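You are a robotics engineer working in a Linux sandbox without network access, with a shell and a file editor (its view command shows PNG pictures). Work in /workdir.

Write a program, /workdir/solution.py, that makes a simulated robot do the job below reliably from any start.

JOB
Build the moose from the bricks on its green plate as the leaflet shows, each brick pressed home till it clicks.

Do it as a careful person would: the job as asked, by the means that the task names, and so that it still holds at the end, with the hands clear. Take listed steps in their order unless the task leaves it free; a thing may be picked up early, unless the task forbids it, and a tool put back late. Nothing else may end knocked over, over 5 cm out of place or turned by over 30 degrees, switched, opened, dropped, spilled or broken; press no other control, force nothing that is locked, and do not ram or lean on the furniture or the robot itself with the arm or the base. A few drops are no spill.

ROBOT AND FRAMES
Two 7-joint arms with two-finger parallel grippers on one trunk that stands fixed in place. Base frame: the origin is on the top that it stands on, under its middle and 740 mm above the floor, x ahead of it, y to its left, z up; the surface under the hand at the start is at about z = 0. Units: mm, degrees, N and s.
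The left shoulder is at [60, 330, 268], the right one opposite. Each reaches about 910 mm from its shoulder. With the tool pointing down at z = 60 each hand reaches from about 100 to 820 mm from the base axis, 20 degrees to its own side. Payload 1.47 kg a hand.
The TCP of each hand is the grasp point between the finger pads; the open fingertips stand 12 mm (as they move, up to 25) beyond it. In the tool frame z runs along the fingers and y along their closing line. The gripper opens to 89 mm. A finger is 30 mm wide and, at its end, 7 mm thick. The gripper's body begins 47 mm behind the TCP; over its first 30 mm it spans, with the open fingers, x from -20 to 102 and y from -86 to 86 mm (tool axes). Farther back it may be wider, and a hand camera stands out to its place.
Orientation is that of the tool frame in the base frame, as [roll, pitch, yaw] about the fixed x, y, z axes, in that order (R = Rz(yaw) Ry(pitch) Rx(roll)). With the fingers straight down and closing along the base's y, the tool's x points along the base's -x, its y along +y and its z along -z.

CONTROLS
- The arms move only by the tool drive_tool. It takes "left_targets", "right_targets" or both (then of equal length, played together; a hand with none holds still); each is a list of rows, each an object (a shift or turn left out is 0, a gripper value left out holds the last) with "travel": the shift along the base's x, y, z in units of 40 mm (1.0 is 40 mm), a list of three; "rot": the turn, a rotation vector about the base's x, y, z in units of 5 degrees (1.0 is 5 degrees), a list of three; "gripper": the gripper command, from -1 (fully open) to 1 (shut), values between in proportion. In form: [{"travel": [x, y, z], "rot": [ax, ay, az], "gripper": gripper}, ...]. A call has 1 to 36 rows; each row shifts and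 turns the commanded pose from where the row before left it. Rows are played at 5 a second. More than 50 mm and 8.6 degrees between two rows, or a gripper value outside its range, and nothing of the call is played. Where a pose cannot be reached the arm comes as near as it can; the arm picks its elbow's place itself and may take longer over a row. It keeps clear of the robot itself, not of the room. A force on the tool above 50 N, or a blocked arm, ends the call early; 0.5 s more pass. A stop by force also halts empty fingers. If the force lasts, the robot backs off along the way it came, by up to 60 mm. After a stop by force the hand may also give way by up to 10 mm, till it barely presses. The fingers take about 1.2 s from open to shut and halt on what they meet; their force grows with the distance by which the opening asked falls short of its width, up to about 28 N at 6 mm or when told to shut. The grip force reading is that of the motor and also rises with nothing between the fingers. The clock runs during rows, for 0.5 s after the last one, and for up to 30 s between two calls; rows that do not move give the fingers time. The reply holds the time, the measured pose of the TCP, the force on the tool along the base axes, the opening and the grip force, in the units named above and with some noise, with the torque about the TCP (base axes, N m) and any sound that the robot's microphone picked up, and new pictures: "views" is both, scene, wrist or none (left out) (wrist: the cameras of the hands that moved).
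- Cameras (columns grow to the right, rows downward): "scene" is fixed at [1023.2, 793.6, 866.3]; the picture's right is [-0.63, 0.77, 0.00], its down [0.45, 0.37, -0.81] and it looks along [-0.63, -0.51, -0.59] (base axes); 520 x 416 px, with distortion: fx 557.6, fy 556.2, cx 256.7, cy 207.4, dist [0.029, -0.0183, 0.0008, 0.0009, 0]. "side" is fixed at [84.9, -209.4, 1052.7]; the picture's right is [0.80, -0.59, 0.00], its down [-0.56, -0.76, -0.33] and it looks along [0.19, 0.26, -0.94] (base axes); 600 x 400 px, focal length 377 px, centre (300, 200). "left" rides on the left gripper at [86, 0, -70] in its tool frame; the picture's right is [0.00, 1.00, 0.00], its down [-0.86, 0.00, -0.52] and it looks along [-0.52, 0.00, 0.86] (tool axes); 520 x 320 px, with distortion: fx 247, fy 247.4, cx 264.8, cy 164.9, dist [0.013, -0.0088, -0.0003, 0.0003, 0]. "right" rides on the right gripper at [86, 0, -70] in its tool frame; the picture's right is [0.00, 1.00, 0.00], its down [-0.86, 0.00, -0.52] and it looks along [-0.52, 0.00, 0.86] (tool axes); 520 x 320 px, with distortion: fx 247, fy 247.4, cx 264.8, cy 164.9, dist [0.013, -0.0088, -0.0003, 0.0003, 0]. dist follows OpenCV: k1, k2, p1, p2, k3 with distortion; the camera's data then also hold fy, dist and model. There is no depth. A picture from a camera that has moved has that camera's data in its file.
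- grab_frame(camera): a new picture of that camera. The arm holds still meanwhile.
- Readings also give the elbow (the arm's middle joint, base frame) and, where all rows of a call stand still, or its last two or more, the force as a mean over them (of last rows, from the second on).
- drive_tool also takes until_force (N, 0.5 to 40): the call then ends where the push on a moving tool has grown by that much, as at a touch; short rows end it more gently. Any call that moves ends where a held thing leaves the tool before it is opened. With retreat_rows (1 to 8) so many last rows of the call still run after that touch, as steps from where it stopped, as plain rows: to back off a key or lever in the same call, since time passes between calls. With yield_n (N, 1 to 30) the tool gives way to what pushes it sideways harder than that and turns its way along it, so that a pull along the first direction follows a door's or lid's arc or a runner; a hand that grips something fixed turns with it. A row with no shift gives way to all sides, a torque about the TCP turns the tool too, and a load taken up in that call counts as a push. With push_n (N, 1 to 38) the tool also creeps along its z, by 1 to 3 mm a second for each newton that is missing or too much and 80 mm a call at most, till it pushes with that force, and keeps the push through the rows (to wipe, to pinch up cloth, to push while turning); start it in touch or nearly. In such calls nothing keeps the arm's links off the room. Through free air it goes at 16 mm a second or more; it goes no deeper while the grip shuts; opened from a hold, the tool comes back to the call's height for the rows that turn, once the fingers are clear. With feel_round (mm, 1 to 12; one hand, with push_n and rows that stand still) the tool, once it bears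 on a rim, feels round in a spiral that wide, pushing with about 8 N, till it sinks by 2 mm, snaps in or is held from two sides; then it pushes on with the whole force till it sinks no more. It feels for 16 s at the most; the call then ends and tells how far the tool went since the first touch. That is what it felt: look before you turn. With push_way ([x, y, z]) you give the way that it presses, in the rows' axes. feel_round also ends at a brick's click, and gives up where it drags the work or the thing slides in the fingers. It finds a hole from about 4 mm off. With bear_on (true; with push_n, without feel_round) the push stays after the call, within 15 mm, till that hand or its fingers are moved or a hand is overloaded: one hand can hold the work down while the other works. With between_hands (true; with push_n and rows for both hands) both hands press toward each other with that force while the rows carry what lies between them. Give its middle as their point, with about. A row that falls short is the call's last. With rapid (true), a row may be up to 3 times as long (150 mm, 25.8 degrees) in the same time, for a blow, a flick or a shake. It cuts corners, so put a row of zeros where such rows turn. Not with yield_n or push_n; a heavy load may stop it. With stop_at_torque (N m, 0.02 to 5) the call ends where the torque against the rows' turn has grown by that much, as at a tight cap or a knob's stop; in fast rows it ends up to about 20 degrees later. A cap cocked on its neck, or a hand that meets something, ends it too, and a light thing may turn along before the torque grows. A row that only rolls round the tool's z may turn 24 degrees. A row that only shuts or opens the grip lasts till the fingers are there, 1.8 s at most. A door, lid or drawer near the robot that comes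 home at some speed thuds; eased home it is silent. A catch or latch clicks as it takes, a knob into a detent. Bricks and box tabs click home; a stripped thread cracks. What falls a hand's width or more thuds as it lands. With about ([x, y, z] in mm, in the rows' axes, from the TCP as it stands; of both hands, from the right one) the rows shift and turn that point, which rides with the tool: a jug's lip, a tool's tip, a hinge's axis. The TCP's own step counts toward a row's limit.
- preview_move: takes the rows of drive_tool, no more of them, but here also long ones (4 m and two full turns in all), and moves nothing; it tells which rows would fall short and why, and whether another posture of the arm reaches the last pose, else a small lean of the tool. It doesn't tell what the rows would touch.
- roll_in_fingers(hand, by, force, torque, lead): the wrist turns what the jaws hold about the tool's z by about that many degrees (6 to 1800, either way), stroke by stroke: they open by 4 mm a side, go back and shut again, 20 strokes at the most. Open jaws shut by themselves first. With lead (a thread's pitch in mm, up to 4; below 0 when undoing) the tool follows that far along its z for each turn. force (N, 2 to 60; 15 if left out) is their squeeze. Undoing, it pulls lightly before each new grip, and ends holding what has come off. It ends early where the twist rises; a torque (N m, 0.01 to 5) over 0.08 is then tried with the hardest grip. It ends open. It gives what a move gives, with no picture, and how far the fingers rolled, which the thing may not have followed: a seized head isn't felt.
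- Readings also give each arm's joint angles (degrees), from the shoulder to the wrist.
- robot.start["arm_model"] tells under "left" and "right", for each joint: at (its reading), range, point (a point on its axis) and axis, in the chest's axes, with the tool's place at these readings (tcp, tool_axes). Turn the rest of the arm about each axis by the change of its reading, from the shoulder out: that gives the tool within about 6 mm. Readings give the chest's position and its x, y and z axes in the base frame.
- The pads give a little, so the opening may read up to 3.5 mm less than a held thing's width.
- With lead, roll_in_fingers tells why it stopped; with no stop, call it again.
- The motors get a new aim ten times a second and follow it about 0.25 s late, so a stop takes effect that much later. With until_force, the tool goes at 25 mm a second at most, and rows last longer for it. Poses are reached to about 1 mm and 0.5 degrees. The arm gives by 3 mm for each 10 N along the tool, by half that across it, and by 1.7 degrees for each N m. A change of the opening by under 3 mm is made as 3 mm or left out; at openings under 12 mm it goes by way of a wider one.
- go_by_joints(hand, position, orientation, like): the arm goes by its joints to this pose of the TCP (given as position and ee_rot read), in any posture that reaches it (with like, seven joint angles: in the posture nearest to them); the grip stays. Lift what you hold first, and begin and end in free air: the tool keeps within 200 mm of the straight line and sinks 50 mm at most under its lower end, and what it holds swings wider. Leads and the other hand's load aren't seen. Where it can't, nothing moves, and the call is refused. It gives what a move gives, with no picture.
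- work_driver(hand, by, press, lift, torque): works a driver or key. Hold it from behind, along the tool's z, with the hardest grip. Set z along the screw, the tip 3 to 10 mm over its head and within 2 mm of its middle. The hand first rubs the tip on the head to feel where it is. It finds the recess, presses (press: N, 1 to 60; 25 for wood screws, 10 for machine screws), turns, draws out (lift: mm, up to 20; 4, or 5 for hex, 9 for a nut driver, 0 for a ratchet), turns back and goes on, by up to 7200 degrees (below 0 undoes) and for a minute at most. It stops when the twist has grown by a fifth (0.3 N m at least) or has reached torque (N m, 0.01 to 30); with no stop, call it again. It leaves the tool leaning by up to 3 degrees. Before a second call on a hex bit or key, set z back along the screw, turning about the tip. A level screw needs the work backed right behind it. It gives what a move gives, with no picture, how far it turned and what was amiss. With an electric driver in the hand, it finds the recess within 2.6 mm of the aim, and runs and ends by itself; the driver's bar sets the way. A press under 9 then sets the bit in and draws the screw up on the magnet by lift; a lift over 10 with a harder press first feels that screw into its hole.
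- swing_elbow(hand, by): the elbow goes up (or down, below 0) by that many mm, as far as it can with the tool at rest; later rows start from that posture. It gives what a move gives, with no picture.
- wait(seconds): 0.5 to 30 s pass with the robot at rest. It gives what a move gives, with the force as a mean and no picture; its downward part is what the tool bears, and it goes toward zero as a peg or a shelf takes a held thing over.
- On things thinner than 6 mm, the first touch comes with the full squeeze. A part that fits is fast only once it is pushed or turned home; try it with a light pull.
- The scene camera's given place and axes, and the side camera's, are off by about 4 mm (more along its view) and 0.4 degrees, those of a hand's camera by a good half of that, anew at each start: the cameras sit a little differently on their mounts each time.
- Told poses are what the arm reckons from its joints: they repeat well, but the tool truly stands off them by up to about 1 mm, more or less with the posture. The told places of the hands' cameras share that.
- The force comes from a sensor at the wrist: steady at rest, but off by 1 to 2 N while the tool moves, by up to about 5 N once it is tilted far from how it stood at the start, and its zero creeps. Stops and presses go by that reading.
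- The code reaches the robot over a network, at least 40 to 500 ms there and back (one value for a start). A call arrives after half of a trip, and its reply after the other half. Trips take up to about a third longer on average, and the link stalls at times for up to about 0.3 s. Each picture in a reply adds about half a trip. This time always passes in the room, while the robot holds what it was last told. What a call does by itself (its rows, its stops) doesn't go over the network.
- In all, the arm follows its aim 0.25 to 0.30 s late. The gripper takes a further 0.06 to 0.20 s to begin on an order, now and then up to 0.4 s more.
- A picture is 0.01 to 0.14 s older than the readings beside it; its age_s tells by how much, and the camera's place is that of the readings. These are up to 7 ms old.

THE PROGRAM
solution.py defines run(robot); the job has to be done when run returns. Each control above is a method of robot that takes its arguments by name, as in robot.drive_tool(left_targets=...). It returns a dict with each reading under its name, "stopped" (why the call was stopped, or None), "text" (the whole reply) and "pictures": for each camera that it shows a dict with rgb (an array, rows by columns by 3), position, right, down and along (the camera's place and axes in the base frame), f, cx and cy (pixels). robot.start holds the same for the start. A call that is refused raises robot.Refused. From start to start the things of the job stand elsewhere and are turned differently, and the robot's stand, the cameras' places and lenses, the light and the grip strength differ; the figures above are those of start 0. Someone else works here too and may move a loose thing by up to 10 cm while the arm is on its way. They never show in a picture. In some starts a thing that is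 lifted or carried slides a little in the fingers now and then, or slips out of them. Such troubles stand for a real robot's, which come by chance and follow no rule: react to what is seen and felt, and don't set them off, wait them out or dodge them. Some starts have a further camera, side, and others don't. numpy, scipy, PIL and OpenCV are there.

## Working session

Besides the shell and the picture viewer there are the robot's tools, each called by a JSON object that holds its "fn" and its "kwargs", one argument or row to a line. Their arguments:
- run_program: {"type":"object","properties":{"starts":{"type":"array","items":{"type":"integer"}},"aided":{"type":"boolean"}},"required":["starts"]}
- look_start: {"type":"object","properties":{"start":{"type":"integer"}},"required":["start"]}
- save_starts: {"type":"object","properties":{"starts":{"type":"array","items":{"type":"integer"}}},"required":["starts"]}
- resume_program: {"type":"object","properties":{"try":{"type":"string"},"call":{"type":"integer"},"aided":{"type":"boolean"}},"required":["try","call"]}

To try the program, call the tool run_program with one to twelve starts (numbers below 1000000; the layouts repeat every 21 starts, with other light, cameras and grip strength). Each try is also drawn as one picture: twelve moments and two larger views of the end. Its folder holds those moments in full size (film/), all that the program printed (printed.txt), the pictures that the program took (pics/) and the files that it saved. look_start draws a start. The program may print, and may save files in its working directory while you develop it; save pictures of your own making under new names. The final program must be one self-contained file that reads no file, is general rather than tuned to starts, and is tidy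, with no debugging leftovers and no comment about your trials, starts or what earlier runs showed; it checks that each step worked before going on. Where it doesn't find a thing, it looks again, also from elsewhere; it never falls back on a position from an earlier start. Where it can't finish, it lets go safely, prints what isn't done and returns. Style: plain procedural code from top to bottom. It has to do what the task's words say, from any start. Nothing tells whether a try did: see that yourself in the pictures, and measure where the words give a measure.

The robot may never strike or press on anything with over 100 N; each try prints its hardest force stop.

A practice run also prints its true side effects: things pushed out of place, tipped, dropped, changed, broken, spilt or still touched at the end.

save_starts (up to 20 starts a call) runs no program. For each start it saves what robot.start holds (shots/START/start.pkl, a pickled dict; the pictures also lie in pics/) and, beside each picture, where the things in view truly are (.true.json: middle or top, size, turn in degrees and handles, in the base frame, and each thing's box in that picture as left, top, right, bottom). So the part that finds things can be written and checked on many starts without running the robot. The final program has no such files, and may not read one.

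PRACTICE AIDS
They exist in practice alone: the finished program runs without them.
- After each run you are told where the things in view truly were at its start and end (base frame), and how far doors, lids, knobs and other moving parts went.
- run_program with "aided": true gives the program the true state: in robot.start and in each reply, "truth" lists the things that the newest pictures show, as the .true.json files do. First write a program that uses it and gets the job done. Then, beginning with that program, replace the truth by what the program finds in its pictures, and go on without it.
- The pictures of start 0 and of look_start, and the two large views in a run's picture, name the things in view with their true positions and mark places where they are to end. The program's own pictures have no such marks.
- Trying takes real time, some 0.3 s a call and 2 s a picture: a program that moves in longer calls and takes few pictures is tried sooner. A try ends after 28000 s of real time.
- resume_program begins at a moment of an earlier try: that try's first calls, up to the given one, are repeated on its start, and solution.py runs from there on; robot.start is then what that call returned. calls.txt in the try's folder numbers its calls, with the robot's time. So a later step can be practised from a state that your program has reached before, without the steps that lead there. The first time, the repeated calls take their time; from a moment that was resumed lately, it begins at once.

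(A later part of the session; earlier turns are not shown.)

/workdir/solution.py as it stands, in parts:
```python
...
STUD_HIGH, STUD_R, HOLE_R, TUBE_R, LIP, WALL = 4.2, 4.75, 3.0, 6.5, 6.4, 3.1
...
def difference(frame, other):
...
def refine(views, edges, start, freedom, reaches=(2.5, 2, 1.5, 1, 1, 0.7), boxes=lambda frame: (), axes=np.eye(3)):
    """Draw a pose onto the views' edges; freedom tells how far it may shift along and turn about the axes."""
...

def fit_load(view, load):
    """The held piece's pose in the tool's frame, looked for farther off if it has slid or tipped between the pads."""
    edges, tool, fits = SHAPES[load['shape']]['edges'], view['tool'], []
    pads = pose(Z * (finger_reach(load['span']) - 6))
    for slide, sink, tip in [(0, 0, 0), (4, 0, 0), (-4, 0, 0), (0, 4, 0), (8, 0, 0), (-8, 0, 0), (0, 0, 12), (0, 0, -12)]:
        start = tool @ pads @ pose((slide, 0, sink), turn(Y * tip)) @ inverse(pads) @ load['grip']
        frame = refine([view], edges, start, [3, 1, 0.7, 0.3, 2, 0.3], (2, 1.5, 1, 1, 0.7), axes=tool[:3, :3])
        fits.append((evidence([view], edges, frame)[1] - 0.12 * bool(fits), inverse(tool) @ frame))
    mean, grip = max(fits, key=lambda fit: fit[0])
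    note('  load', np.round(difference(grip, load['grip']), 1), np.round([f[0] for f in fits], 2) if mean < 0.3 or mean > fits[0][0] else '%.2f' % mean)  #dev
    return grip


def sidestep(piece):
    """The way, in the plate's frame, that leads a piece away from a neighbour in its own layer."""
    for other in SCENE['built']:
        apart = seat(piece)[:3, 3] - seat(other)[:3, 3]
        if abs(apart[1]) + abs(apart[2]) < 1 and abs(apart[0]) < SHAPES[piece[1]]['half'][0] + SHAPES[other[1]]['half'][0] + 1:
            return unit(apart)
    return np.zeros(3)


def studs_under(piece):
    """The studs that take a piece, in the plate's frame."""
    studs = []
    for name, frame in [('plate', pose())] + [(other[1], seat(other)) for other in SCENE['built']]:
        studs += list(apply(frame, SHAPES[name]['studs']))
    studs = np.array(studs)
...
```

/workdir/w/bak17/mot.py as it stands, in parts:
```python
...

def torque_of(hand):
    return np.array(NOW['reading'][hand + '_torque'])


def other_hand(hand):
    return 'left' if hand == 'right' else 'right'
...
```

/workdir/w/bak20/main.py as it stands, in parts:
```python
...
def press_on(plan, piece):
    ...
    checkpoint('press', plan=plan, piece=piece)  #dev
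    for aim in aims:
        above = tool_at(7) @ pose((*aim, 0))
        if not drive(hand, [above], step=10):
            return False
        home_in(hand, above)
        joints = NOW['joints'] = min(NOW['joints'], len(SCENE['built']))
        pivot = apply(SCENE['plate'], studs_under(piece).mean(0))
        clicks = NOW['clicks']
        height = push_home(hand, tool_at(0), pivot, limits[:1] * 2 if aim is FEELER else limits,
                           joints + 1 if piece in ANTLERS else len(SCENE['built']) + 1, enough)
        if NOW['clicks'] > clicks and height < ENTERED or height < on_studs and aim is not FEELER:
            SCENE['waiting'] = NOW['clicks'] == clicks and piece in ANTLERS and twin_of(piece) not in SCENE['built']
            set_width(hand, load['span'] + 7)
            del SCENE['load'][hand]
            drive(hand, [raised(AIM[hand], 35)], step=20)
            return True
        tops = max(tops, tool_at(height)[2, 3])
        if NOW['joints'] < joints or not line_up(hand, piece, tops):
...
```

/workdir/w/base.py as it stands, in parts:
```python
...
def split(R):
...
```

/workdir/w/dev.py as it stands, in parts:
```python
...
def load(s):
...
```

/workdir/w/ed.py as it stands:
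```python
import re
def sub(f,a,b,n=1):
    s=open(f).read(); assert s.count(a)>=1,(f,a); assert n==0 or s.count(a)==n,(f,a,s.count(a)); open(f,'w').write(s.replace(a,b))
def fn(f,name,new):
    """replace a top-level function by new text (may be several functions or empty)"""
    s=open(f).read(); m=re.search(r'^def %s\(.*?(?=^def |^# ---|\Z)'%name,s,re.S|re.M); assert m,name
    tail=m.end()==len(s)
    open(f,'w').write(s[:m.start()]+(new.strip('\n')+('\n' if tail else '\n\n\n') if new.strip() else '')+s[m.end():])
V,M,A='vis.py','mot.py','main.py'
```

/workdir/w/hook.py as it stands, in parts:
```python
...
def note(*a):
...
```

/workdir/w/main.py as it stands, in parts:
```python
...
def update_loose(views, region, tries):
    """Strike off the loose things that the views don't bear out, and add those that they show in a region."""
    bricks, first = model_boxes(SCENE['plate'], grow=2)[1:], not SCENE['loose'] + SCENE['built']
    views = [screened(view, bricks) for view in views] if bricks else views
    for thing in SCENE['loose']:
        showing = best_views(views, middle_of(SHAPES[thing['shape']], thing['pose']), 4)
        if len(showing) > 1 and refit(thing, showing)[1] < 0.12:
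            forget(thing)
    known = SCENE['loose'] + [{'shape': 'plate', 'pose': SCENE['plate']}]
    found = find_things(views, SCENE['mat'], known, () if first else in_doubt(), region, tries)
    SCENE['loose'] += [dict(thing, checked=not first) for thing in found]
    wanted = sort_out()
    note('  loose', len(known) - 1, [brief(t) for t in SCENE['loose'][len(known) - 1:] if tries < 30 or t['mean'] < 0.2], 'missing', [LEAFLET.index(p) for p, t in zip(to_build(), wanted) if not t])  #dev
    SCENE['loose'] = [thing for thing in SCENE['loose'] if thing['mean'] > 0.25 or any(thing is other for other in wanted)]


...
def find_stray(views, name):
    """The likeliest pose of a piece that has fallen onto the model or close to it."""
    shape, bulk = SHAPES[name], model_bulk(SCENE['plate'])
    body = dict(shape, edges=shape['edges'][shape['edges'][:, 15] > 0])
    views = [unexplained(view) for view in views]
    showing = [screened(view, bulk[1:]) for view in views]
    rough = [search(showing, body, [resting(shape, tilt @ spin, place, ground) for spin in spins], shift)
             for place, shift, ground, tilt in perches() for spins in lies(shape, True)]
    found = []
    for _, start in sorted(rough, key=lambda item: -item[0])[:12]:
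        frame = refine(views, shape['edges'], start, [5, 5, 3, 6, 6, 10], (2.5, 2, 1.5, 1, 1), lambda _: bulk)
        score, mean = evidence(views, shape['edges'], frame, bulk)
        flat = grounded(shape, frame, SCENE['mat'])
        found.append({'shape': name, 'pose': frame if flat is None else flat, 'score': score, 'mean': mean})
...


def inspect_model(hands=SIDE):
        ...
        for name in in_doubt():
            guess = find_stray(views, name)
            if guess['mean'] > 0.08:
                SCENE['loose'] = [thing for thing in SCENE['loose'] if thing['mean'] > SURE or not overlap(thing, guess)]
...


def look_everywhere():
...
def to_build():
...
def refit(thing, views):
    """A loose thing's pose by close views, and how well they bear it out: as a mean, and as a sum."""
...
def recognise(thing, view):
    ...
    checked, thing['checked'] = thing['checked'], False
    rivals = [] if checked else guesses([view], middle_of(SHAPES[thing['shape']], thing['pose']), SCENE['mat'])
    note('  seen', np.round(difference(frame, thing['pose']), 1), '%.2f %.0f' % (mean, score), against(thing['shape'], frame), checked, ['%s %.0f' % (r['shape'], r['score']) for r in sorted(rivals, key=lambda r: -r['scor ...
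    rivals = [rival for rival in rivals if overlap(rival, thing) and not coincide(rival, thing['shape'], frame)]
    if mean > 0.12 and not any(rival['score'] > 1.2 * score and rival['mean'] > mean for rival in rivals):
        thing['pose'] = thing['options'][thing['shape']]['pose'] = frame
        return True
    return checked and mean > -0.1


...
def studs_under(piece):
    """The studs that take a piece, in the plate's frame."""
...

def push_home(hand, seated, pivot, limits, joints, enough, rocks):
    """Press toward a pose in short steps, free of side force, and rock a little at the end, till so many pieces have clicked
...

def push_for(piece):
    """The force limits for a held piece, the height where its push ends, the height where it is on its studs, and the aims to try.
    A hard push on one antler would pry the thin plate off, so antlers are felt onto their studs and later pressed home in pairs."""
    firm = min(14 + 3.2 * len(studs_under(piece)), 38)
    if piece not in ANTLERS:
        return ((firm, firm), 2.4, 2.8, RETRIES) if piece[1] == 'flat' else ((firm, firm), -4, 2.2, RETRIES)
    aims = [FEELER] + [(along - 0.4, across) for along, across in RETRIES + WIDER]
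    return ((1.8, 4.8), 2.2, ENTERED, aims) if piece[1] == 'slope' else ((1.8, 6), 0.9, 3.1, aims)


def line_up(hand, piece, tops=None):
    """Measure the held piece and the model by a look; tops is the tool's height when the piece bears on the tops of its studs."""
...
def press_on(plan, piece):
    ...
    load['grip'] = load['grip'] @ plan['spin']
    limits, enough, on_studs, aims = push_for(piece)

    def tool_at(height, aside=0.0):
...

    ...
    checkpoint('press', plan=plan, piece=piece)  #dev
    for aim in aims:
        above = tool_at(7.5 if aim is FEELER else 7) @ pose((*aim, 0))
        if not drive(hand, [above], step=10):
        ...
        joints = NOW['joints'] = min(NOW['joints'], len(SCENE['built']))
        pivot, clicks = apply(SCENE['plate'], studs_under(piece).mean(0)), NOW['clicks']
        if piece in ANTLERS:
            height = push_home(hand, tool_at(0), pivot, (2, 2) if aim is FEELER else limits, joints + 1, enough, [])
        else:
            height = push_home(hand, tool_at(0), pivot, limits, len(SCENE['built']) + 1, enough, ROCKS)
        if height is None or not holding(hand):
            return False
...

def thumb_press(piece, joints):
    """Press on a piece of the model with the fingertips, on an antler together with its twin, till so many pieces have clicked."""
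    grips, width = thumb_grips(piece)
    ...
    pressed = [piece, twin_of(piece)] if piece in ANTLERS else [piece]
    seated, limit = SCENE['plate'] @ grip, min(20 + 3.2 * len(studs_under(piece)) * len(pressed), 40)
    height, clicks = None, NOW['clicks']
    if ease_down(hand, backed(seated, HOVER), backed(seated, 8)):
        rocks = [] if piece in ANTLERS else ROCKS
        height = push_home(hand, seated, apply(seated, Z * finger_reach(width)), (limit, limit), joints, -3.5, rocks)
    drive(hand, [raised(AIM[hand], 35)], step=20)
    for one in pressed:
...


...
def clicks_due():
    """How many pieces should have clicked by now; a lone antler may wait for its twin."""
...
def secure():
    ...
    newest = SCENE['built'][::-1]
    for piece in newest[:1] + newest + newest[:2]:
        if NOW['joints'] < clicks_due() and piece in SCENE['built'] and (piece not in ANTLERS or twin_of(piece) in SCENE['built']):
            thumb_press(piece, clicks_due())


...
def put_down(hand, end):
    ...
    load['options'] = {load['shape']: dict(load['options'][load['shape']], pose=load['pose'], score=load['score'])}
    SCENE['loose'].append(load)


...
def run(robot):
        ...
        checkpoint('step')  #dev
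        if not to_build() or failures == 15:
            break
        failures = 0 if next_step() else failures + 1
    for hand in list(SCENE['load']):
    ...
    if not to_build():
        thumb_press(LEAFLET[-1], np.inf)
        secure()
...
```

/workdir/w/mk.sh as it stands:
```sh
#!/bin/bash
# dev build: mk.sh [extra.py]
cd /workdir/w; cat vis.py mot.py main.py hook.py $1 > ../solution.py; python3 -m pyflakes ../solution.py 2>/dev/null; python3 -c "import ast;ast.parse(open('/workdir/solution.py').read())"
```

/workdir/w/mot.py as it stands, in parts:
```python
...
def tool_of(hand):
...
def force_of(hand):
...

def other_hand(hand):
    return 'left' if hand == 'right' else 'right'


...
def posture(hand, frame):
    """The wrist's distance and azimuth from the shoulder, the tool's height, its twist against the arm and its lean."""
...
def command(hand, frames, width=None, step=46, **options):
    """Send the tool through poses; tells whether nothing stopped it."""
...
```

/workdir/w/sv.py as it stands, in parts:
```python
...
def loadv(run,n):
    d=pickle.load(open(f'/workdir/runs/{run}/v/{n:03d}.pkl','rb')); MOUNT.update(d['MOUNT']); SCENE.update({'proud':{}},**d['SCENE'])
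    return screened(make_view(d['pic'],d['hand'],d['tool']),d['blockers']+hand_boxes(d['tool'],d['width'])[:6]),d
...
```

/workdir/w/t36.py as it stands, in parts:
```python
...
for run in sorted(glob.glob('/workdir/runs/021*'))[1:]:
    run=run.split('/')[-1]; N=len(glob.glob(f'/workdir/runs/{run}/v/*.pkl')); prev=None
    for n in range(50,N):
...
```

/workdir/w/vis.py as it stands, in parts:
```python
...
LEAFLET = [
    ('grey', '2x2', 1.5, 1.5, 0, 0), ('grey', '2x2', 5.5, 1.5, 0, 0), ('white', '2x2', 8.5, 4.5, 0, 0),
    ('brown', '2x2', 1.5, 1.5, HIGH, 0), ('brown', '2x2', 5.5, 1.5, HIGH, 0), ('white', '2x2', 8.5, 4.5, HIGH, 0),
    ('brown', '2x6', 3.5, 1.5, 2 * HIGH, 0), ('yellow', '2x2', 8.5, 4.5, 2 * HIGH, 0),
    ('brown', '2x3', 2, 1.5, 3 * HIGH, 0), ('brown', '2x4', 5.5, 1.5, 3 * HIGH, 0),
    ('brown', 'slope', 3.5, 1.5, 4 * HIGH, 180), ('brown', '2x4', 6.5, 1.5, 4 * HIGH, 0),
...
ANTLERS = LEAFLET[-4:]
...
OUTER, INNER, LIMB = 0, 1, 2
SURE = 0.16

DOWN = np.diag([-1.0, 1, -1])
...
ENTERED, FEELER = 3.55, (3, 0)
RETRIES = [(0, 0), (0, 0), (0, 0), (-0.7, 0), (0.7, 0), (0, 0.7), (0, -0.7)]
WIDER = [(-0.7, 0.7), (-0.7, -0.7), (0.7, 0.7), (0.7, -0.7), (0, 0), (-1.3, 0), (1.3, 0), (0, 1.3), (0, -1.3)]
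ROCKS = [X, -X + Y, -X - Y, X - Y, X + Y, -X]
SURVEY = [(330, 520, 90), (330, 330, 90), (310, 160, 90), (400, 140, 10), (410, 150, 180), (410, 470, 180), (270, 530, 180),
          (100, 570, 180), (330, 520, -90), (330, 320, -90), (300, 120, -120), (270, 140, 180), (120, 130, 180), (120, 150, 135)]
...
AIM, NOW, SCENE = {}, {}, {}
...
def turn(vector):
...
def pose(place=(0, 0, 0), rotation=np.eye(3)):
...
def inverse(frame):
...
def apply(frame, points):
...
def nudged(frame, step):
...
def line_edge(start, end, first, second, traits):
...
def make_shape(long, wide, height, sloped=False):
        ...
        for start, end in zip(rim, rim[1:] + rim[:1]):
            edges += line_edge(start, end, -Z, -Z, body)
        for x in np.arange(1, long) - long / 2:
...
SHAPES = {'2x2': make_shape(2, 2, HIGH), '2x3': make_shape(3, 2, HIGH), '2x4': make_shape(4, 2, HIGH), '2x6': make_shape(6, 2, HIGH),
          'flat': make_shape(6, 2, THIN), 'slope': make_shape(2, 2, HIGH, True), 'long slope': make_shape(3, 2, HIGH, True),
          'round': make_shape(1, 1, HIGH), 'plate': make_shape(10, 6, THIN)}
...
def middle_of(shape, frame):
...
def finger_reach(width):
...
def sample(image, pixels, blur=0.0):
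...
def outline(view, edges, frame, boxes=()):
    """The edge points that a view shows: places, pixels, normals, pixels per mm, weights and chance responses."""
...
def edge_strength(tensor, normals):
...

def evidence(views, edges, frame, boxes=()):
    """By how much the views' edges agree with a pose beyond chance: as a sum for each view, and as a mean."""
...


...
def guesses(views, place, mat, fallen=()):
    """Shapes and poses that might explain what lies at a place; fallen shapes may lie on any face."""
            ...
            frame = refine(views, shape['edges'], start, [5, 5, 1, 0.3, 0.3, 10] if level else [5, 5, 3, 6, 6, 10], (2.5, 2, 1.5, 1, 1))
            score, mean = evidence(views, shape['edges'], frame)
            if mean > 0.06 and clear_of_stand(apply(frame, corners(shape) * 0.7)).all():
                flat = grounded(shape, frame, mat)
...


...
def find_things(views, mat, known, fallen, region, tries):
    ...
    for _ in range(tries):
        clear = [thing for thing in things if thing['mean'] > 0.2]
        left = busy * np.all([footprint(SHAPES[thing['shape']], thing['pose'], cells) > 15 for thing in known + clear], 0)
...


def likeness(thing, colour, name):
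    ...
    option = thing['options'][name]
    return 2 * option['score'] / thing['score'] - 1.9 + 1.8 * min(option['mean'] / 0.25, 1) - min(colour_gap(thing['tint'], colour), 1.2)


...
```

```bash
cd /workdir/w && cat > e1.py <<'E'
from ed import *
# ---- vision
fn(V,'evidence','''
def evidence(views, edges, frame, boxes=(), strict=0.0):
    """By how much the views' edges agree with a pose beyond chance: as a sum for each view, and as a mean.
    A long line such as the mat's edge bears out one direction only; strict is the share given to the weakest direction."""
    total, weight = 0, 1e-6
    for view in views:
        _, pixels, normals, _, weights, chance = outline(view, edges, frame, boxes)
        if len(pixels):
            tensor = sample(view['tensor'], pixels)
            energy = tensor[:, 0] + tensor[:, 2]
            gains, shares = ((2 * edge_strength(tensor, normals) - energy) / (energy + 1) - chance) * weights, (normals @ DIRECTIONS) ** 2
            total += (1 - strict) * gains.sum() + strict * (gains @ shares / (weights @ shares + 1e-3)).min() * weights.sum()
            weight += weights.sum()
    return total / max(len(views), 1), total / weight


def piece_evidence(views, name, frame, boxes=()):
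    return evidence(views, SHAPES[name]['edges'], frame, boxes, 0 if name == 'round' else 0.7)
''')
sub(V,"SURE = 0.16\n","DIRECTIONS = np.array([(np.cos(angle), np.sin(angle)) for angle in np.radians(range(0, 180, 10))]).T\nSURE = 0.11\n")
sub(V,"line_edge(start, end, -Z, -Z, body)","line_edge(start, end, -Z, -Z, (OUTER, 1, 0.43, 1))")
sub(V,"""            score, mean = evidence(views, shape['edges'], frame)
            if mean > 0.06""","""            score, mean = piece_evidence(views, name, frame)
            if mean > 0.04""")
sub(V,"if thing['mean'] > 0.2]","if thing['mean'] > 0.16]")
sub(V,"min(option['mean'] / 0.25, 1)","min(option['mean'] / 0.22, 1)")
sub(A,"refit(thing, showing)[1] < 0.12","refit(thing, showing)[1] < 0.06")
sub(A,"if thing['mean'] > 0.25 or any","if thing['mean'] > 0.18 or any")
sub(A,"score, mean = evidence(views, shape['edges'], frame, bulk)","score, mean = piece_evidence(views, name, frame, bulk)")
sub(A,"if guess['mean'] > 0.08:","if guess['mean'] > 0.04:")
sub(A,"""    score, mean = evidence(views, shape['edges'], frame)
    return frame, mean, score""","""    score, mean = piece_evidence(views, thing['shape'], frame)
    return frame, mean, score""")
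sub(A,"""    rivals = [] if checked else guesses([view], middle_of(SHAPES[thing['shape']], thing['pose']), SCENE['mat'])""",
"""    fallen = [thing['shape']] if thing.get('handled') else []
    rivals = [] if checked else guesses([view], middle_of(SHAPES[thing['shape']], thing['pose']), SCENE['mat'], fallen)""")
sub(A,"    if mean > 0.12 and not any(rival","    if mean > 0.07 and not any(rival")
sub(A,"return checked and mean > -0.1","return checked and mean > -0.2")
sub(A,"    SCENE['loose'].append(load)\n","    SCENE['loose'].append(dict(load, handled=True))\n")
sub(A,"""        if not to_build() or failures == 15:
            break
""","""        if not to_build() or failures == 20:
            break
        if failures in (8, 14) and not SCENE['load']:
            look_everywhere()
""")
# ---- pushing
sub(V,"ROCKS = [X, -X + Y, -X - Y, X - Y, X + Y, -X]\n","")
sub(M,"""def other_hand(hand):""","""def torque_of(hand):
    return np.array(NOW['reading'][hand + '_torque'])


def other_hand(hand):""")
fn(A,'push_home','''
def push_home(hand, seated, limits, joints, enough, balanced=False):
    """Press toward a pose in short steps, free of side force, till so many pieces have clicked or the tool is low enough.
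    The limits are the force before the studs have entered, the height at which they have, and the force after that.
    Balanced, the tool tilts till both fingers bear alike. Tells its height over the pose, or None if it met nothing."""
    normal, start, zero, zero_torque = SCENE['plate'][:3, 2], tool_of(hand)[:3, 3], force_of(hand), torque_of(hand)
    gentle, entered, firm = limits
    outward, hinge = turn(Z * posture(hand, seated)[1]) @ X, seated[:3, 0]
    height = (start - seated[:3, 3]) @ normal
    depth, slant = height - np.clip(5 - gentle / 3, -1.5, 3.3), min(gentle / 15, 1.2)
    force, tilt, hardest = np.zeros(3), 0, 0
    log = []  #dev
    for _ in range(24):
        aside = 0.25 * force - 0.6 * (tool_of(hand)[:3, 3] - start) - slant * outward
        went = command(hand, [nudged(AIM[hand], np.r_[aside - normal * (aside @ normal + depth), tilt * hinge])], step=3.5)
        height, force = (tool_of(hand) - seated)[:3, 3] @ normal, force_of(hand) - zero
        limit, hardest = np.interp(height, [entered - 0.25, entered + 0.25], [firm, gentle]), max(hardest, force @ normal)
        if not log: at = (inverse(seated) @ tool_of(hand))[:2, 3]  #dev
        log.append(('%.1f/%.0f' if gentle > 9 else '%.1f/%.1f') % (height, force @ normal) + '/%.2f' % ((torque_of(hand) - zero_torque) @ hinge) * balanced + NOW['sounds'][6:].upper())  #dev
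        if not went or NOW['joints'] >= joints or 'pop' in NOW['sounds'] or height < enough:
            break
        if force @ normal > 0.87 * limit or np.linalg.norm(force[:2]) > 4 + limit / 7:
            break
        depth = np.clip(0.4 * (limit - force @ normal), 0, 3.4)
        slant, tilt = 0.25 * depth, balanced * np.clip(2 * (torque_of(hand) - zero_torque) @ hinge, -0.6, 0.6)
    note('  push', ' '.join(log), 'at', np.round(at, 1), 'drift', np.round(tool_of(hand)[:2, 3] - start[:2], 1), np.round(force[:2], 1))  #dev
    command(hand, [pose(tool_of(hand)[:3, 3] + 0.15 * force * [1, 1, 0], AIM[hand][:3, :3])], step=6)
    return height if hardest > 1.2 else None
''')
fn(A,'push_for','''
def push_for(piece):
    """For a held piece: the aims to try, each with its force limits, the height where its push ends and the height where it is on its studs.
    A hard push on one antler would pry the thin plate off, so antlers are felt onto their studs and later pressed home in pairs."""
    if piece in ANTLERS:
        firm, heights = (4.8, (2.2, ENTERED)) if piece[1] == 'slope' else (6, (0.9, 3.1))
        return [(FEELER, (2, ENTERED, 2))] + [((along - 0.4, across), (1.8, ENTERED, firm)) for along, across in RETRIES + WIDER], *heights
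    studs = len(studs_under(piece))
    firm, heights = min(14 + 3.2 * studs, 38), (2.4, 2.8) if piece[1] == 'flat' else (-4, 2.2)
    return [(aim, (8 + 1.75 * studs + 1.5 * k, 2.2, firm)) for k, aim in enumerate(RETRIES)], *heights
''')
sub(A,"    limits, enough, on_studs, aims = push_for(piece)\n","    tries, enough, on_studs = push_for(piece)\n")
sub(A,"    for aim in aims:\n","    for aim, limits in tries:\n")
sub(A,"""        pivot, clicks = apply(SCENE['plate'], studs_under(piece).mean(0)), NOW['clicks']
        if piece in ANTLERS:
            height = push_home(hand, tool_at(0), pivot, (2, 2) if aim is FEELER else limits, joints + 1, enough, [])
        else:
            height = push_home(hand, tool_at(0), pivot, limits, len(SCENE['built']) + 1, enough, ROCKS)
""","""        clicks = NOW['clicks']
        height = push_home(hand, tool_at(0), limits, (joints if piece in ANTLERS else len(SCENE['built'])) + 1, enough)
""")
sub(A,'''def thumb_press(piece, joints):
    """Press on a piece of the model with the fingertips, on an antler together with its twin, till so many pieces have clicked."""''',
'''def thumb_press(piece, joints, more=0):
    """Press on a piece of the model with the fingertips, on an antler together with its twin, till so many pieces have clicked."""''')
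sub(A,"min(20 + 3.2 * len(studs_under(piece)) * len(pressed), 40)","min(8 + more + 5 * len(studs_under(piece)) * len(pressed), 40)")
sub(A,"""        rocks = [] if piece in ANTLERS else ROCKS
        height = push_home(hand, seated, apply(seated, Z * finger_reach(width)), (limit, limit), joints, -3.5, rocks)
""","""        height = push_home(hand, seated, (min(limit, 12), ENTERED, limit), joints, -3.5, piece in ANTLERS)
""")
sub(A,"""    for piece in newest[:1] + newest + newest[:2]:""","""    for k, piece in enumerate(newest[:1] + newest + newest[:2]):""")
sub(A,"            thumb_press(piece, clicks_due())","            thumb_press(piece, clicks_due(), min(5 * k, 10) + 8 * (piece not in ANTLERS))")
sub(A,"thumb_press(LEAFLET[-1], np.inf)","thumb_press(LEAFLET[-1], np.inf, -4)")
E
python3 e1.py && ./mk.sh && grep -h "push" ../runs/021*/log.txt | awk '{print $2}' | head -0; grep -h "  load" ../runs/02[01]*/log.txt | grep '\] \[' | cut -c1-150 | head -70
```

```text
  load [-2. 0.1 4.1 0. -6.3 0. ] [ 0.13 0.27 -0.11 0.31 -0.22 -0.16 -0.09 0.09]
  load [ 0.7 0.4 -1. -0. -3.1 0. ] [ 0.15 0.01 -0.03 -0.16 -0.19 -0.07 -0.08 0.03]
  load [ 0.1 0.1 -0.3 0. 0.3 0. ] [ 0.28 0.16 0.16 0.07 -0.35 -0.33 0.14 0.12]
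  load [ 0. 0. -0.4 -0. -0.4 0. ] [ 0.17 0.05 0.05 -0.04 -0.34 -0.29 -0.11 -0.02]
  load [-0.1 0.2 -0. -0. -0.4 0.1] [ 0.26 -0.15 -0.14 -0.03 -0.17 -0.18 -0.23 -0.24]
  load [-0. 0. -0.5 0. 0.2 -0. ] [ 0.28 0.16 0.16 -0.02 -0.25 -0.28 -0.14 -0.12]
  load [-1.4 0.3 -1.1 0.1 -1.4 -0. ] [ 0.27 -0.22 0.15 -0.16 -0.28 -0.15 0.03 -0.13]
  load [ 0.3 0.3 -0.1 -0. -0.4 0. ] [ 0.3 0.18 -0.19 -0.02 -0.2 -0.18 -0.23 -0.14]
  load [-0.2 0.1 -0.3 -0. -0.3 0. ] [ 0.25 0.13 0.13 0.07 -0.33 -0.3 0.1 -0.01]
  load [ 0.2 0. -1.3 -0. -3.7 0. ] [ 0.16 -0. -0.08 -0.14 -0.21 -0.09 -0.13 0.04]
  load [ 0.4 -0. -0.4 -0. 0.2 0. ] [ 0.26 0.13 -0.11 -0.05 -0.3 -0.09 0.05 0.03]
  load [ 0.2 -0.1 -0.4 -0. 0.5 0. ] [ 0.27 0.14 -0.11 -0.29 -0.3 -0.11 0.08 0.03]
  load [ 0.2 0.3 -0.5 0. 0. 0. ] [ 0.28 0.14 -0.04 -0.29 -0.26 -0.12 0.09 0.07]
  load [ 0.7 -0.4 -0.1 0. 0.7 -0. ] [ 0.25 0.14 -0.04 0.12 -0.27 -0.39 0.03 0.04]
  load [-0.8 -0.2 0.2 0. -0.5 -0.1] [ 0.23 -0.24 0.07 0.05 -0.22 -0.22 -0.26 -0.25]
  load [-0.8 -0. -0.7 -0. -0.1 0. ] [ 0.25 0.01 0.13 -0.15 -0.41 -0.23 0.05 0.07]
  load [ 1.7 -0.1 -0.1 0. -0.2 -0.1] [ 0.2 0.09 -0.25 0.09 -0.28 -0.26 -0.26 0.03]
  load [-0.4 0.2 -0.2 -0. -1.8 0. ] [ 0.12 -0. -0.17 -0.05 -0.22 -0.12 -0.07 -0.02]
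  load [-0.3 0.5 -0.5 -0. 0.2 0. ] [ 0.29 -0.3 -0. -0.18 -0.27 -0.2 0.12 0.03]
  load [ 0. 0.1 -0.4 -0. 0.5 0. ] [ 0.22 0.08 0.11 -0.12 -0.29 -0.37 0.05 -0.01]
  load [-0.6 -0.1 -0.1 0. -1. -0.1] [ 0.3 -0.25 0.01 -0.02 -0.21 -0.25 -0.16 -0.13]
  load [ 0.3 0.1 -0.9 0. -3.2 0. ] [ 0.14 0.02 -0.11 -0.18 -0.2 -0.17 -0.14 -0.05]
  load [-0. 0.3 -0.5 0. 0.1 0. ] [ 0.28 0.16 0.16 -0.02 -0.29 -0.2 -0.14 -0.07]
  load [-0.2 -0. -0.1 -0. -0.3 -0. ] [ 0.23 -0.09 -0.2 -0.05 -0.22 -0.22 -0.21 -0.18]
  load [ 0.8 -0.1 -0.4 -0. 0.4 0. ] [ 0.18 0.05 0.07 -0.1 -0.31 -0.41 -0. -0.04]
  load [-0.4 0.2 -0.3 -0. 0.7 0. ] [-0. -0.27 -0.24 -0.24 -0.36 -0.29 -0.16 -0.19]
  load [-0.6 0.1 -0.3 0. -0.4 0. ] [ 0.27 -0.25 0.07 -0.05 -0.21 -0.29 -0.21 -0.13]
  load [-0.1 0.3 -0.5 -0. -1.2 0. ] [ 0.09 -0.01 -0.17 -0.1 -0.27 -0.17 -0.04 -0. ]
  load [ 0.4 -0.2 -0.4 -0. 0.5 -0. ] [ 0.22 0.1 0.1 -0.06 -0.39 -0.39 0.01 -0.01]
  load [ 0. -0.2 -0.6 0. -1.5 -0. ] [ 0.16 0.04 -0.07 -0.19 -0.22 -0.1 -0.07 0.03]
  load [-0.2 -0. -0.5 -0. 0.1 0.1] [ 0.27 -0.01 0.15 0.08 -0.24 -0.31 -0.15 -0.05]
  load [-0. -0. -0.4 0. -0.1 0.1] [ 0.23 0.11 0.11 -0.06 -0.31 -0.23 -0.2 -0.22]
  load [-0.1 0.1 -0.2 -0. 0.5 0. ] [ 0.15 0.02 0.04 -0.06 -0.4 -0.38 -0.01 -0. ]
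  load [-0.4 0.5 -0.2 0. -0.1 -0. ] [ 0.2 -0.16 0.08 -0.06 -0.32 -0.28 -0.17 -0.25]
  load [-0.2 0.5 -0.1 0. 0.1 0. ] [ 0.22 -0.07 0.1 -0.05 -0.27 -0.27 -0.18 -0.22]
  load [-0.5 0.3 -0.4 0. -0.4 0. ] [ 0.22 -0.22 0.1 -0.07 -0.31 -0.27 -0.18 -0.22]
  load [-0.8 -0.3 -0.4 -0. 0.1 0. ] [ 0.29 -0.31 0.17 -0.22 -0.31 -0.28 0.12 0.04]
  load [-0.3 -0. -0.5 0. -1. 0. ] [ 0.14 0.07 -0.07 -0.08 -0.21 -0.06 -0.09 0.05]
  load [-0.7 0.1 -0.4 -0. 0.4 0. ] [ 0.19 -0.28 0.07 -0.19 -0.29 -0.26 0.05 -0.14]
  load [-0.1 -0.2 -0.4 -0. 0.3 0. ] [ 0.2 0.08 0.08 -0.03 -0.34 -0.23 0.02 -0.11]
  load [-0.2 0.1 -0.4 -0. 0.3 -0. ] [ 0.16 -0.13 0.04 -0.05 -0.32 -0.24 -0.21 -0.26]
  load [-2.2 0.2 -0.6 -0. -3.5 0. ] [ 0.01 -0.35 -0.1 -0.35 -0.38 -0.23 -0.28 -0.19]
  load [ 0.3 0.1 0.1 -0. 0.8 0. ] [ 0.29 0.18 -0.06 0.17 -0.38 -0.17 0.12 0.15]
  load [ 0.1 0.1 -0.3 -0. 0.2 0. ] [ 0.28 0.09 0.03 -0.16 -0.33 -0.21 0.11 0.07]
  load [ 0.1 0. 0.1 0. 1. -0. ] [ 0.27 0.15 -0.02 0.11 -0.36 -0.16 0.12 0.11]
  load [-0.1 0.1 0. 0. 1.1 -0. ] [ 0.27 0.13 0.15 0.11 -0.29 -0.35 0.11 0.11]
  load [-0. -0.1 -0.1 0. 1.1 -0. ] [ 0.3 0.16 0.18 0.11 -0.35 -0.39 0.14 0.14]
  load [ 0.5 0.1 -0.2 0. 1. -0. ] [ 0.29 0.18 0.16 0.13 -0.34 -0.35 0.13 0.14]
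  load [ 0.2 -0.1 -0.5 -0. 0.3 0. ] [ 0.2 0.09 -0.09 -0.13 -0.37 -0.26 0. 0.03]
  load [ 0.2 0.2 -0.2 -0. 0. -0. ] [ 0.25 0.09 -0.27 -0.01 -0.19 -0.2 -0.16 -0.21]
  load [ 0.1 -0.4 -0.7 -0. 0.3 0. ] [ 0.27 0.14 0.15 0.02 -0.35 -0.26 0.1 0.06]
  load [-0.7 0. -0.4 0. -1.1 -0.1] [ 0.24 -0.26 0.04 -0.05 -0.23 -0.26 -0.22 -0.17]
  load [-0.4 0.4 -0.6 0. -2.3 -0. ] [ 0.16 0.04 -0.07 -0.25 -0.27 -0.14 -0.02 0.01]
  load [ 0.9 -0. -0.3 0. -0.1 -0. ] [ 0.28 0.16 -0.07 0.07 -0.27 -0.19 0.01 0.09]
  load [ 0.1 -0.2 -0.5 0. -0. -0. ] [ 0.16 0.06 -0.07 0.01 -0.17 -0.11 0.09 0.05]
  load [ 0.6 -0.3 -0.4 -0. 1. -0. ] [ 0.26 0.17 -0.03 0.04 -0.38 -0.2 0.1 0.14]
  load [ 0. -0.1 -0.1 -0. 0.7 0. ] [ 0.26 0.03 0.14 0.04 -0.28 -0.32 0.1 0.1 ]
  load [-0.7 0.2 -0.2 0. 1.8 -0. ] [ 0.24 0. 0.12 0. -0.41 -0.18 0.06 -0.02]
  load [-0.1 0.1 -0.3 0. 2.1 -0. ] [ 0.22 -0.01 0.1 -0.02 -0.34 -0.12 0.03 -0.02]
  load [ 0.8 -0.2 -0.4 0. 1.4 -0. ] [ 0.22 0.1 -0.13 0.07 -0.28 -0.27 0.02 -0.06]
  load [ 0.2 0.1 -0.7 -0. 1.4 0. ] [ 0.22 -0.02 -0.11 -0.11 -0.35 -0.11 -0.07 -0.03]
  load [ 0.2 -0.1 -0.6 -0. -0.1 0. ] [ 0.2 0.09 -0.05 -0.04 -0.3 -0.11 -0. -0.04]
  load [ 0.6 -0.3 -1. -0. 1.6 0. ] [ 0.23 -0.01 -0.02 -0.16 -0.31 -0.1 -0.1 -0.01]
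  load [ 1.4 0. -0.8 0. 2.3 -0. ] [ 0.2 0.07 -0.13 -0.06 -0.29 -0.12 -0.06 -0.04]
  load [ 1. -0.1 -1. -0. 1.6 0. ] [ 0.22 -0.01 -0.1 -0.16 -0.29 -0.11 -0.08 -0.02]
  load [-0.3 0.4 -0.1 0. 2.5 0. ] [ 0.25 -0. 0.13 -0.01 -0.35 -0.16 0.08 -0.02]
  load [-0.2 -0. -0.2 0.1 2.5 -0.1] [ 0.2 -0.03 0.07 -0.05 -0.39 -0.13 0.08 -0.03]
  load [ 0.6 -0.1 -0.4 0. 1.8 -0. ] [ 0.21 0.03 -0.06 0.04 -0.3 -0.09 -0.02 -0.02]
  load [ 0.7 0.2 -0.9 0. 0.9 -0. ] [ 0.22 -0.02 -0.14 -0.05 -0.36 -0.14 -0.08 -0.01]
  load [ 1.2 -0.1 -0.6 -0. 2.3 0. ] [ 0.23 0.05 -0.1 0.02 -0.26 -0.09 -0.06 -0.04]
```

```bash
cd /workdir/w && cat > e2.py <<'E'
from ed import *
sub(A,"""    seated, limit = SCENE['plate'] @ grip, min(8 + more + 5 * len(studs_under(piece)) * len(pressed), 40)
""","""    seated, studs = SCENE['plate'] @ grip, len(studs_under(piece)) * len(pressed)
""")
sub(A,"(min(limit, 12), ENTERED, limit)","(8 + 1.75 * studs, ENTERED, min(8 + 5 * studs + more, 40))")
fn(A,'fit_load','''
def fit_load(view, load):
    """The held piece's pose in the tool's frame, looked for farther off if it has slid or tipped between the pads.
    From one eye a shift across the fingers looks much like one along them, and the latter is how pieces slide."""
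    edges, tool = SHAPES[load['shape']]['edges'], view['tool']
    pads = pose(Z * (finger_reach(load['span']) - 6))

    def fit(slide, sink, tip, freedom=(3, 1, 0.7)):
        start = tool @ pads @ pose((slide, 0, sink), turn(Y * tip)) @ inverse(pads) @ load['grip']
        frame = refine([view], edges, start, [*freedom, 0.3, 2, 0.3], (2, 1.5, 1, 1, 0.7), axes=tool[:3, :3])
        return evidence([view], edges, frame)[1], inverse(tool) @ frame

    mean, grip = fit(0, 0, 0)
    first = mean, grip  #dev
    starts = [(4, 0, 0), (-4, 0, 0), (0, 4, 0), (8, 0, 0), (-8, 0, 0), (0, 0, 12), (0, 0, -12)]
    farther = max((fit(*start) for start in starts), key=lambda found: found[0])
    if farther[0] > mean + 0.12:
        mean, grip = farther
    slid = difference(grip, load['grip'])[:3] @ (X + Z)
    if abs(slid) > 1.3:
        along = fit(0, slid, 0, (0.15, 1, 4))
        note('   slid', np.round(difference(grip, load['grip']), 1), '%.2f %.2f %.2f' % (first[0], mean, along[0]), np.round(difference(along[1], load['grip']), 1))  #dev
        if along[0] > mean - 0.04:
            mean, grip = along
    note('  load', np.round(difference(grip, load['grip']), 1), '%.2f' % mean)  #dev
    return grip if mean > 0.08 else load['grip']
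''')
E
python3 e2.py && ./mk.sh && cat > t42.py <<'E'
from sv import *
import solution as S, glob
buf=[]; S.note=lambda *a: buf.append(' '.join(str(x) for x in a).replace('  ',' ').replace('  ',' '))
stat={}
for run in sys.argv[1:]:
    run=run.split('/')[-1]; N=len(glob.glob(f'/workdir/runs/{run}/v/*.pkl')); prev=None; pd=None
    for n in range(36,N):
        d=pickle.load(open(f'/workdir/runs/{run}/v/{n:03d}.pkl','rb')); l=d['SCENE']['load'].get(d['hand'])
        was,prev=prev,l
        if not l or was: continue
        v,_=loadv(run,n); buf.clear(); g=fit_load(v,l); S.NOW['truth']=d['truth']
        def err(g):
            c=apply(v['tool']@g,Z*(SHAPES[l['shape']]['height']+STUD_HIGH)/2); t=min(d['truth'],key=lambda t:np.linalg.norm(t['centre']-c)); e=(t['centre']-c)@v['tool'][:3,:3]
            return np.round(e,1) if np.linalg.norm(e)<12 else None
        stat.setdefault(l['shape'],[]).append(np.r_[difference(g,l['grip'])[[0,1,2,4]],float(buf[-1].split()[-1])])
        if len(buf)>1: print(run[4:],n,l['shape'],buf[0],'true',err(l['grip']))
for k,r in stat.items(): print(k,len(r),np.round(np.percentile(r,[5,50,95],axis=0).T,2).tolist())
E
(python3 t42.py ../runs/020* > o1.txt &  python3 t42.py ../runs/021* > o2.txt; wait; cat o1.txt o2.txt)
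```

```text
start51 44 2x2  slid [ 1.4 0.1 1.6 0. 1.3 -0. ] 0.41 0.41 0.50 [-0. 0.2 3.2 0. 1.1 -0. ] true [-0.1  0.1  4.2]
start51 60 2x4  slid [-2. 0.1 4.1 0. -6.3 0. ] 0.13 0.43 0.35 [-0.2 0. 2.4 0. -4.6 0. ] true [-0.   0.1  4.9]
start51 89 round  slid [ 1.3 0.4 0.2 0. -0.4 0. ] 0.43 0.43 0.48 [-0. 0.3 1.9 0. -0. 0. ] true None
start51 93 round  slid [ 1.2 -0.1 0.3 -0. -0.3 -0. ] 0.44 0.44 0.45 [-0. -0.1 1.8 -0. 0. -0. ] true None
start54 54 2x2  slid [1.6 0.3 1.2 0. 1.1 0. ] 0.41 0.41 0.46 [0. 0.3 2.9 0. 0.6 0. ] true [0.9 0.5 4. ]
start54 76 long slope  slid [-1.3 -0.1 -0.7 0. -1. -0. ] 0.22 0.22 0.18 [-0. -0.2 -2.5 0. -0.9 -0. ] true [-0.4  0.6 -0. ]
start55 40 2x2  slid [-1.4 -0.1 -0. 0. 0.5 -0. ] 0.47 0.47 0.43 [-0.1 -0.1 -1.3 0. 1.1 -0. ] true [-2.6 -1.2 -0.2]
start55 66 slope  slid [-0.8 -0. -0.7 -0. 0.9 -0. ] 0.34 0.34 0.32 [-0. -0. -1.5 -0. 1.4 -0. ] true [ 0.1 -0.8  0. ]
start55 68 2x4  slid [ 1.7 -0.1 -0.1 0. -0.2 -0.1] 0.20 0.20 0.19 [ 0.1 0. 1.1 0. -1.5 -0.1] true [ 2.8 -1.  -1.1]
start56 43 2x2  slid [ 1.8 0. 1.3 0. 0.3 -0. ] 0.37 0.37 0.40 [ 0. 0. 3.4 0. 0. -0. ] true [ 0.3 -0.1  3.7]
start56 70 long slope  slid [-0.7 -0. -0.6 0. -1. -0. ] 0.18 0.18 0.17 [ 0. -0.1 -1.5 0. -0.3 -0. ] true [-0.7 -0.3  0.2]
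start60 58 2x6  slid [ 0.4 -0. 1.1 0. -0.1 0.1] 0.42 0.42 0.42 [ 0. -0. 1.5 0. -0.3 0.1] true [ 0.7 -0.4  1.9]
start60 60 2x2  slid [ 1.4 0.3 1.1 0. -0. 0. ] 0.35 0.35 0.37 [ 0. 0.3 3. 0. 0.2 -0. ] true [-0.4  0.2  3.1]
start60 82 2x4  slid [-2.8 -0.4 -0.6 -0. -2.3 -0.1] -0.08 -0.08 0.01 [ 0. -0.1 -4.8 -0. -0. 0. ] true [ 0.6 -0.4 -6. ]
start60 84 2x4  slid [-3.1 -0. -2.9 -0. 3.6 -0. ] -0.04 0.09 0.19 [ 0.1 0.1 -5.8 -0. 4.4 0. ] true [ 0.2 -0.1 -6.8]
start60 86 2x4  slid [-6.5 -0.6 -0.9 0. 2.2 -0.2] -0.04 0.10 0.15 [ 0.1 -0.4 -5.7 -0. 4.3 0. ] true [ 0.9 -0.5 -5.9]
start60 88 2x4  slid [-4. -0.2 -2.3 -0. 3.6 -0.1] -0.05 0.13 0.28 [ 0.1 -0.1 -5.6 -0. 5.2 0. ] true [ 0.4 -0.6 -5.8]
start60 90 2x4  slid [-4.6 -0.2 -1.3 0. -1.1 -0. ] -0.11 0.11 0.20 [ 0. -0.2 -4.7 0. 1.3 -0. ] true [ 0.6 -0.3 -5.1]
start60 92 2x4  slid [-5. -0. -1.1 -0. -1. 0. ] -0.13 0.06 0.14 [ 0. -0.1 -4.8 0. 1.5 -0. ] true [ 1.2 -0.5 -5.3]
start60 94 2x4  slid [-5.7 -0.1 -0.7 0. -0.3 -0. ] -0.11 0.05 0.16 [ 0. -0.1 -4.8 -0. 1.4 0. ] true [ 1.5  0.2 -5.3]
start60 96 2x4  slid [-5.2 -0.2 -1. 0. -0.9 -0.1] -0.11 0.08 0.13 [-0. -0. -4.8 -0. 1.6 0. ] true [ 1.   0.1 -5.5]
start60 98 2x4  slid [-1.1 -0.1 -0.8 -0. 1.1 0.1] -0.03 -0.03 0.15 [ 0. 0.1 -4.8 -0. -1.4 0. ] true [ 1.7 -0.7 -5.6]
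start60 100 2x4  slid [-3. 0.2 -2.5 0. -2.6 0. ] 0.02 0.14 0.23 [ 0. 0.3 -5.4 0. -1.5 -0. ] true [ 0.9 -0.3 -5.4]
start60 102 2x4  slid [-0.7 -0.1 -1.4 0. 1.9 0. ] 0.02 0.02 0.04 [ 0.1 -0.1 -3.9 0. 0.5 -0. ] true [ 0.8 -0.6 -6. ]
start60 104 2x4  slid [-0.1 -0.1 -1.2 0. 2. -0.1] 0.06 0.06 0.12 [ 0.1 -0.2 -3.3 0.1 0.3 -0.1] true [ 0.7 -0.7 -5.3]
start60 106 2x4  slid [-0. -0.2 -1.6 0. 1.7 0.1] 0.08 0.08 0.17 [ 0.1 0. -4.1 0.1 -0.7 -0. ] true [ 1.7 -0.1 -5.7]
start60 110 2x4  slid [ 4.3 -0.1 1.8 0. 17.7 -0. ] -0.19 -0.06 -0.19 [ 0. -0.2 7.7 0. 1.2 -0. ] true None
start61 91 round  slid [ 2. -0.4 0.4 -0. -0.4 0. ] 0.51 0.51 0.52 [-0. -0.5 2.8 -0. 0.3 0. ] true None
start61 93 round  slid [-2. -0.1 -0.1 -0. 0.2 0. ] 0.32 0.32 0.28 [-0. -0.1 -1.9 -0. 0.5 0. ] true None
start61 97 round  slid [ 1.6 -0. 0.3 -0. 0.1 0. ] 0.45 0.45 0.45 [-0. -0.1 2.2 -0. 0.7 0. ] true None
start83 95 slope  slid [-1.2 -0.1 -0.4 0. 1.7 -0. ] 0.51 0.51 0.47 [-0. -0. -1.5 0. 2.6 -0. ] true None
2x2 91 [[-0.7, 0.01, 0.61], [-0.38, 0.05, 0.42], [-0.6, -0.31, 0.24], [-0.21, 0.41, 1.14], [0.3, 0.45, 0.54]]
2x6 12 [[-0.89, -0.12, 0.38], [-0.36, 0.13, 0.38], [-0.7, -0.37, 1.1], [-0.58, -0.25, -0.08], [0.3, 0.42, 0.46]]
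2x3 11 [[-0.43, -0.02, 0.32], [-0.21, -0.0, 0.25], [-0.8, -0.49, -0.2], [-0.17, 0.06, 0.18], [0.28, 0.39, 0.44]]
2x4 55 [[-0.73, 0.0, 0.23], [-0.28, 0.0, 0.28], [-5.47, -0.14, 0.45], [-1.48, 0.0, 2.39], [-0.21, 0.2, 0.43]]
slope 39 [[-0.69, 0.17, 0.7], [-0.31, 0.07, 0.27], [-0.84, -0.29, 0.17], [0.34, 1.13, 2.29], [0.26, 0.44, 0.56]]
long slope 10 [[-1.05, -0.4, 0.0], [-0.28, -0.06, 0.3], [-1.11, -0.44, -0.08], [-0.94, -0.47, 0.17], [0.08, 0.22, 0.28]]
flat 11 [[-0.61, -0.07, 0.36], [-0.33, -0.01, 0.27], [-0.55, -0.15, 0.15], [-0.33, -0.08, 0.11], [0.41, 0.47, 0.51]]
round 37 [[-1.14, -0.4, 0.02], [-0.31, 0.02, 0.34], [-0.16, -0.07, 1.93], [-0.35, 0.13, 0.71], [0.35, 0.43, 0.5]]
start63 67 2x2  slid [-1.2 0.1 -0.2 0. 2.2 0. ] 0.23 0.23 0.22 [-0. 0.1 -1.4 0. 2.5 0. ] true [ 0.8 -1.2  0.4]
start63 79 2x2  slid [-1.2 0. -0.2 0. 2.6 -0. ] 0.25 0.25 0.24 [-0. 0. -1.3 0. 3. -0. ] true [ 1.  -1.   0.9]
start63 109 2x2  slid [-1.5 0.2 -0.4 0. 2.8 0. ] 0.24 0.24 0.18 [ 0. 0.3 -3.5 0. 0.4 0. ] true [1.9 0.6 0.4]
start64 63 2x3  slid [-0.9 0.4 -2.2 0. -0.7 0. ] 0.15 0.15 0.17 [ 0. 0.5 -3.2 -0. -0.2 0. ] true [ 1.6  0.6 -0.3]
start65 66 2x4  slid [-0.8 0.5 -0.6 0. -0.2 -0.1] 0.24 0.24 0.23 [-0. 0.5 -1.3 0. 0.1 -0.1] true [ 1.   0.2 -0.7]
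start66 40 2x2  slid [ 2.2 0.1 1.5 0. -0.1 -0. ] 0.49 0.49 0.51 [ 0. 0.1 4. -0. -0.5 0. ] true [0.5 0.5 3.5]
start66 68 2x4  slid [1. 0. 0.7 0. 3. 0. ] 0.25 0.25 0.29 [ 0. -0.1 1.7 -0. 2.5 0.1] true [0.2 0.2 2.2]
start66 79 2x2  slid [ 1.1 -0.1 1. 0. 0.3 -0. ] 0.41 0.41 0.44 [-0. -0.1 2.3 0. 0.1 -0. ] true [0.5 0.1 2.4]
start68 84 long slope  slid [-1.4 -0.4 0.1 -0. -0.3 -0. ] 0.13 0.13 0.12 [-0. -0.5 -1.3 -0. 0.2 -0. ] true [-0.2  0.1 -0.5]
start69 45 2x2  slid [ 1.5 -0.1 1.2 -0. 1.1 0. ] 0.39 0.39 0.41 [ 0. -0.1 2.8 -0. 0.6 0. ] true [-0.5  0.4  3.4]
start69 53 2x2  slid [ 1.2 -0.1 1.2 -0. 0.3 0. ] 0.38 0.38 0.40 [ 0. -0.2 2.6 -0. 0.1 0. ] true [-0.1 -0.1  3.9]
start69 57 2x2  slid [ 1.8 0.1 1. -0. -0.1 0. ] 0.38 0.38 0.41 [ 0.1 0. 2.9 -0. -0.6 0. ] true [ 0.2 -0.1  3.3]
start69 70 2x4  slid [-0.7 0.3 -0.7 -0. -0.3 0.1] 0.25 0.25 0.24 [-0. 0.4 -1.4 -0. -0.1 0.1] true [ 0.1  0.  -0.7]
start70 69 long slope  slid [-0.8 -0.1 -0.7 0. -2.1 -0. ] 0.20 0.20 0.20 [-0. -0.2 -1.5 0. -1.2 -0. ] true [ 0.1 -0.  -0.4]
start70 77 slope  slid [ 1.5 -0.2 1.2 -0. 1.2 0. ] 0.40 0.40 0.45 [ 0. -0.2 2.7 -0. 0.2 0. ] true None
start78 81 long slope  slid [-0.8 0.3 -0.6 -0. -0.5 0. ] 0.29 0.29 0.28 [-0. 0.3 -1.4 -0. 0.3 0. ] true [-0.7  0.1 -0.6]
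start81 49 2x2  slid [ 0.8 -0. 1.1 0. 0.2 -0. ] 0.48 0.48 0.47 [-0. -0.1 2. 0. 0.1 -0. ] true [-0.2 -0.1  2.5]
start81 93 long slope  slid [-1.3 0.2 -0.1 0. -0.3 0. ] 0.12 0.12 0.13 [-0. 0.3 -1.4 0. 0.2 0. ] true [-0.2  0.4 -0.8]
start81 103 slope  slid [ 2.2 -0. 0.2 0. 0.2 -0. ] 0.44 0.44 0.49 [ 0. 0.1 3.1 -0. 0.4 0. ] true None
2x2 102 [[-0.84, 0.01, 0.63], [-0.31, 0.0, 0.31], [-0.73, -0.33, 1.92], [-0.15, 0.44, 2.49], [0.23, 0.43, 0.54]]
2x6 11 [[-0.31, -0.05, 0.43], [-0.23, 0.22, 0.43], [-0.83, -0.32, -0.1], [-0.51, -0.26, -0.04], [0.32, 0.36, 0.44]]
2x3 12 [[-0.24, 0.1, 0.59], [-0.25, 0.15, 0.56], [-1.82, -0.49, -0.3], [-0.21, 0.03, 0.32], [0.2, 0.34, 0.42]]
2x4 22 [[-0.63, -0.1, 0.39], [-0.29, -0.09, 0.37], [-1.27, -0.35, 0.11], [-0.84, -0.07, 0.34], [0.17, 0.29, 0.42]]
slope 32 [[-0.58, -0.07, 0.53], [-0.26, 0.12, 0.38], [-0.5, -0.23, 1.5], [0.16, 0.79, 2.32], [0.21, 0.44, 0.55]]
long slope 15 [[-1.27, -0.34, 0.0], [-0.54, 0.0, 0.29], [-1.45, -0.05, 0.18], [-1.0, -0.07, 0.26], [0.03, 0.14, 0.25]]
flat 14 [[-0.72, 0.01, 0.64], [-0.43, 0.04, 0.26], [-0.52, -0.15, 0.25], [-0.45, -0.21, -0.02], [0.41, 0.48, 0.51]]
round 20 [[-0.79, -0.33, 0.08], [-0.23, -0.0, 0.18], [-0.15, -0.06, 0.01], [-0.02, 0.28, 0.53], [0.36, 0.43, 0.49]]
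```

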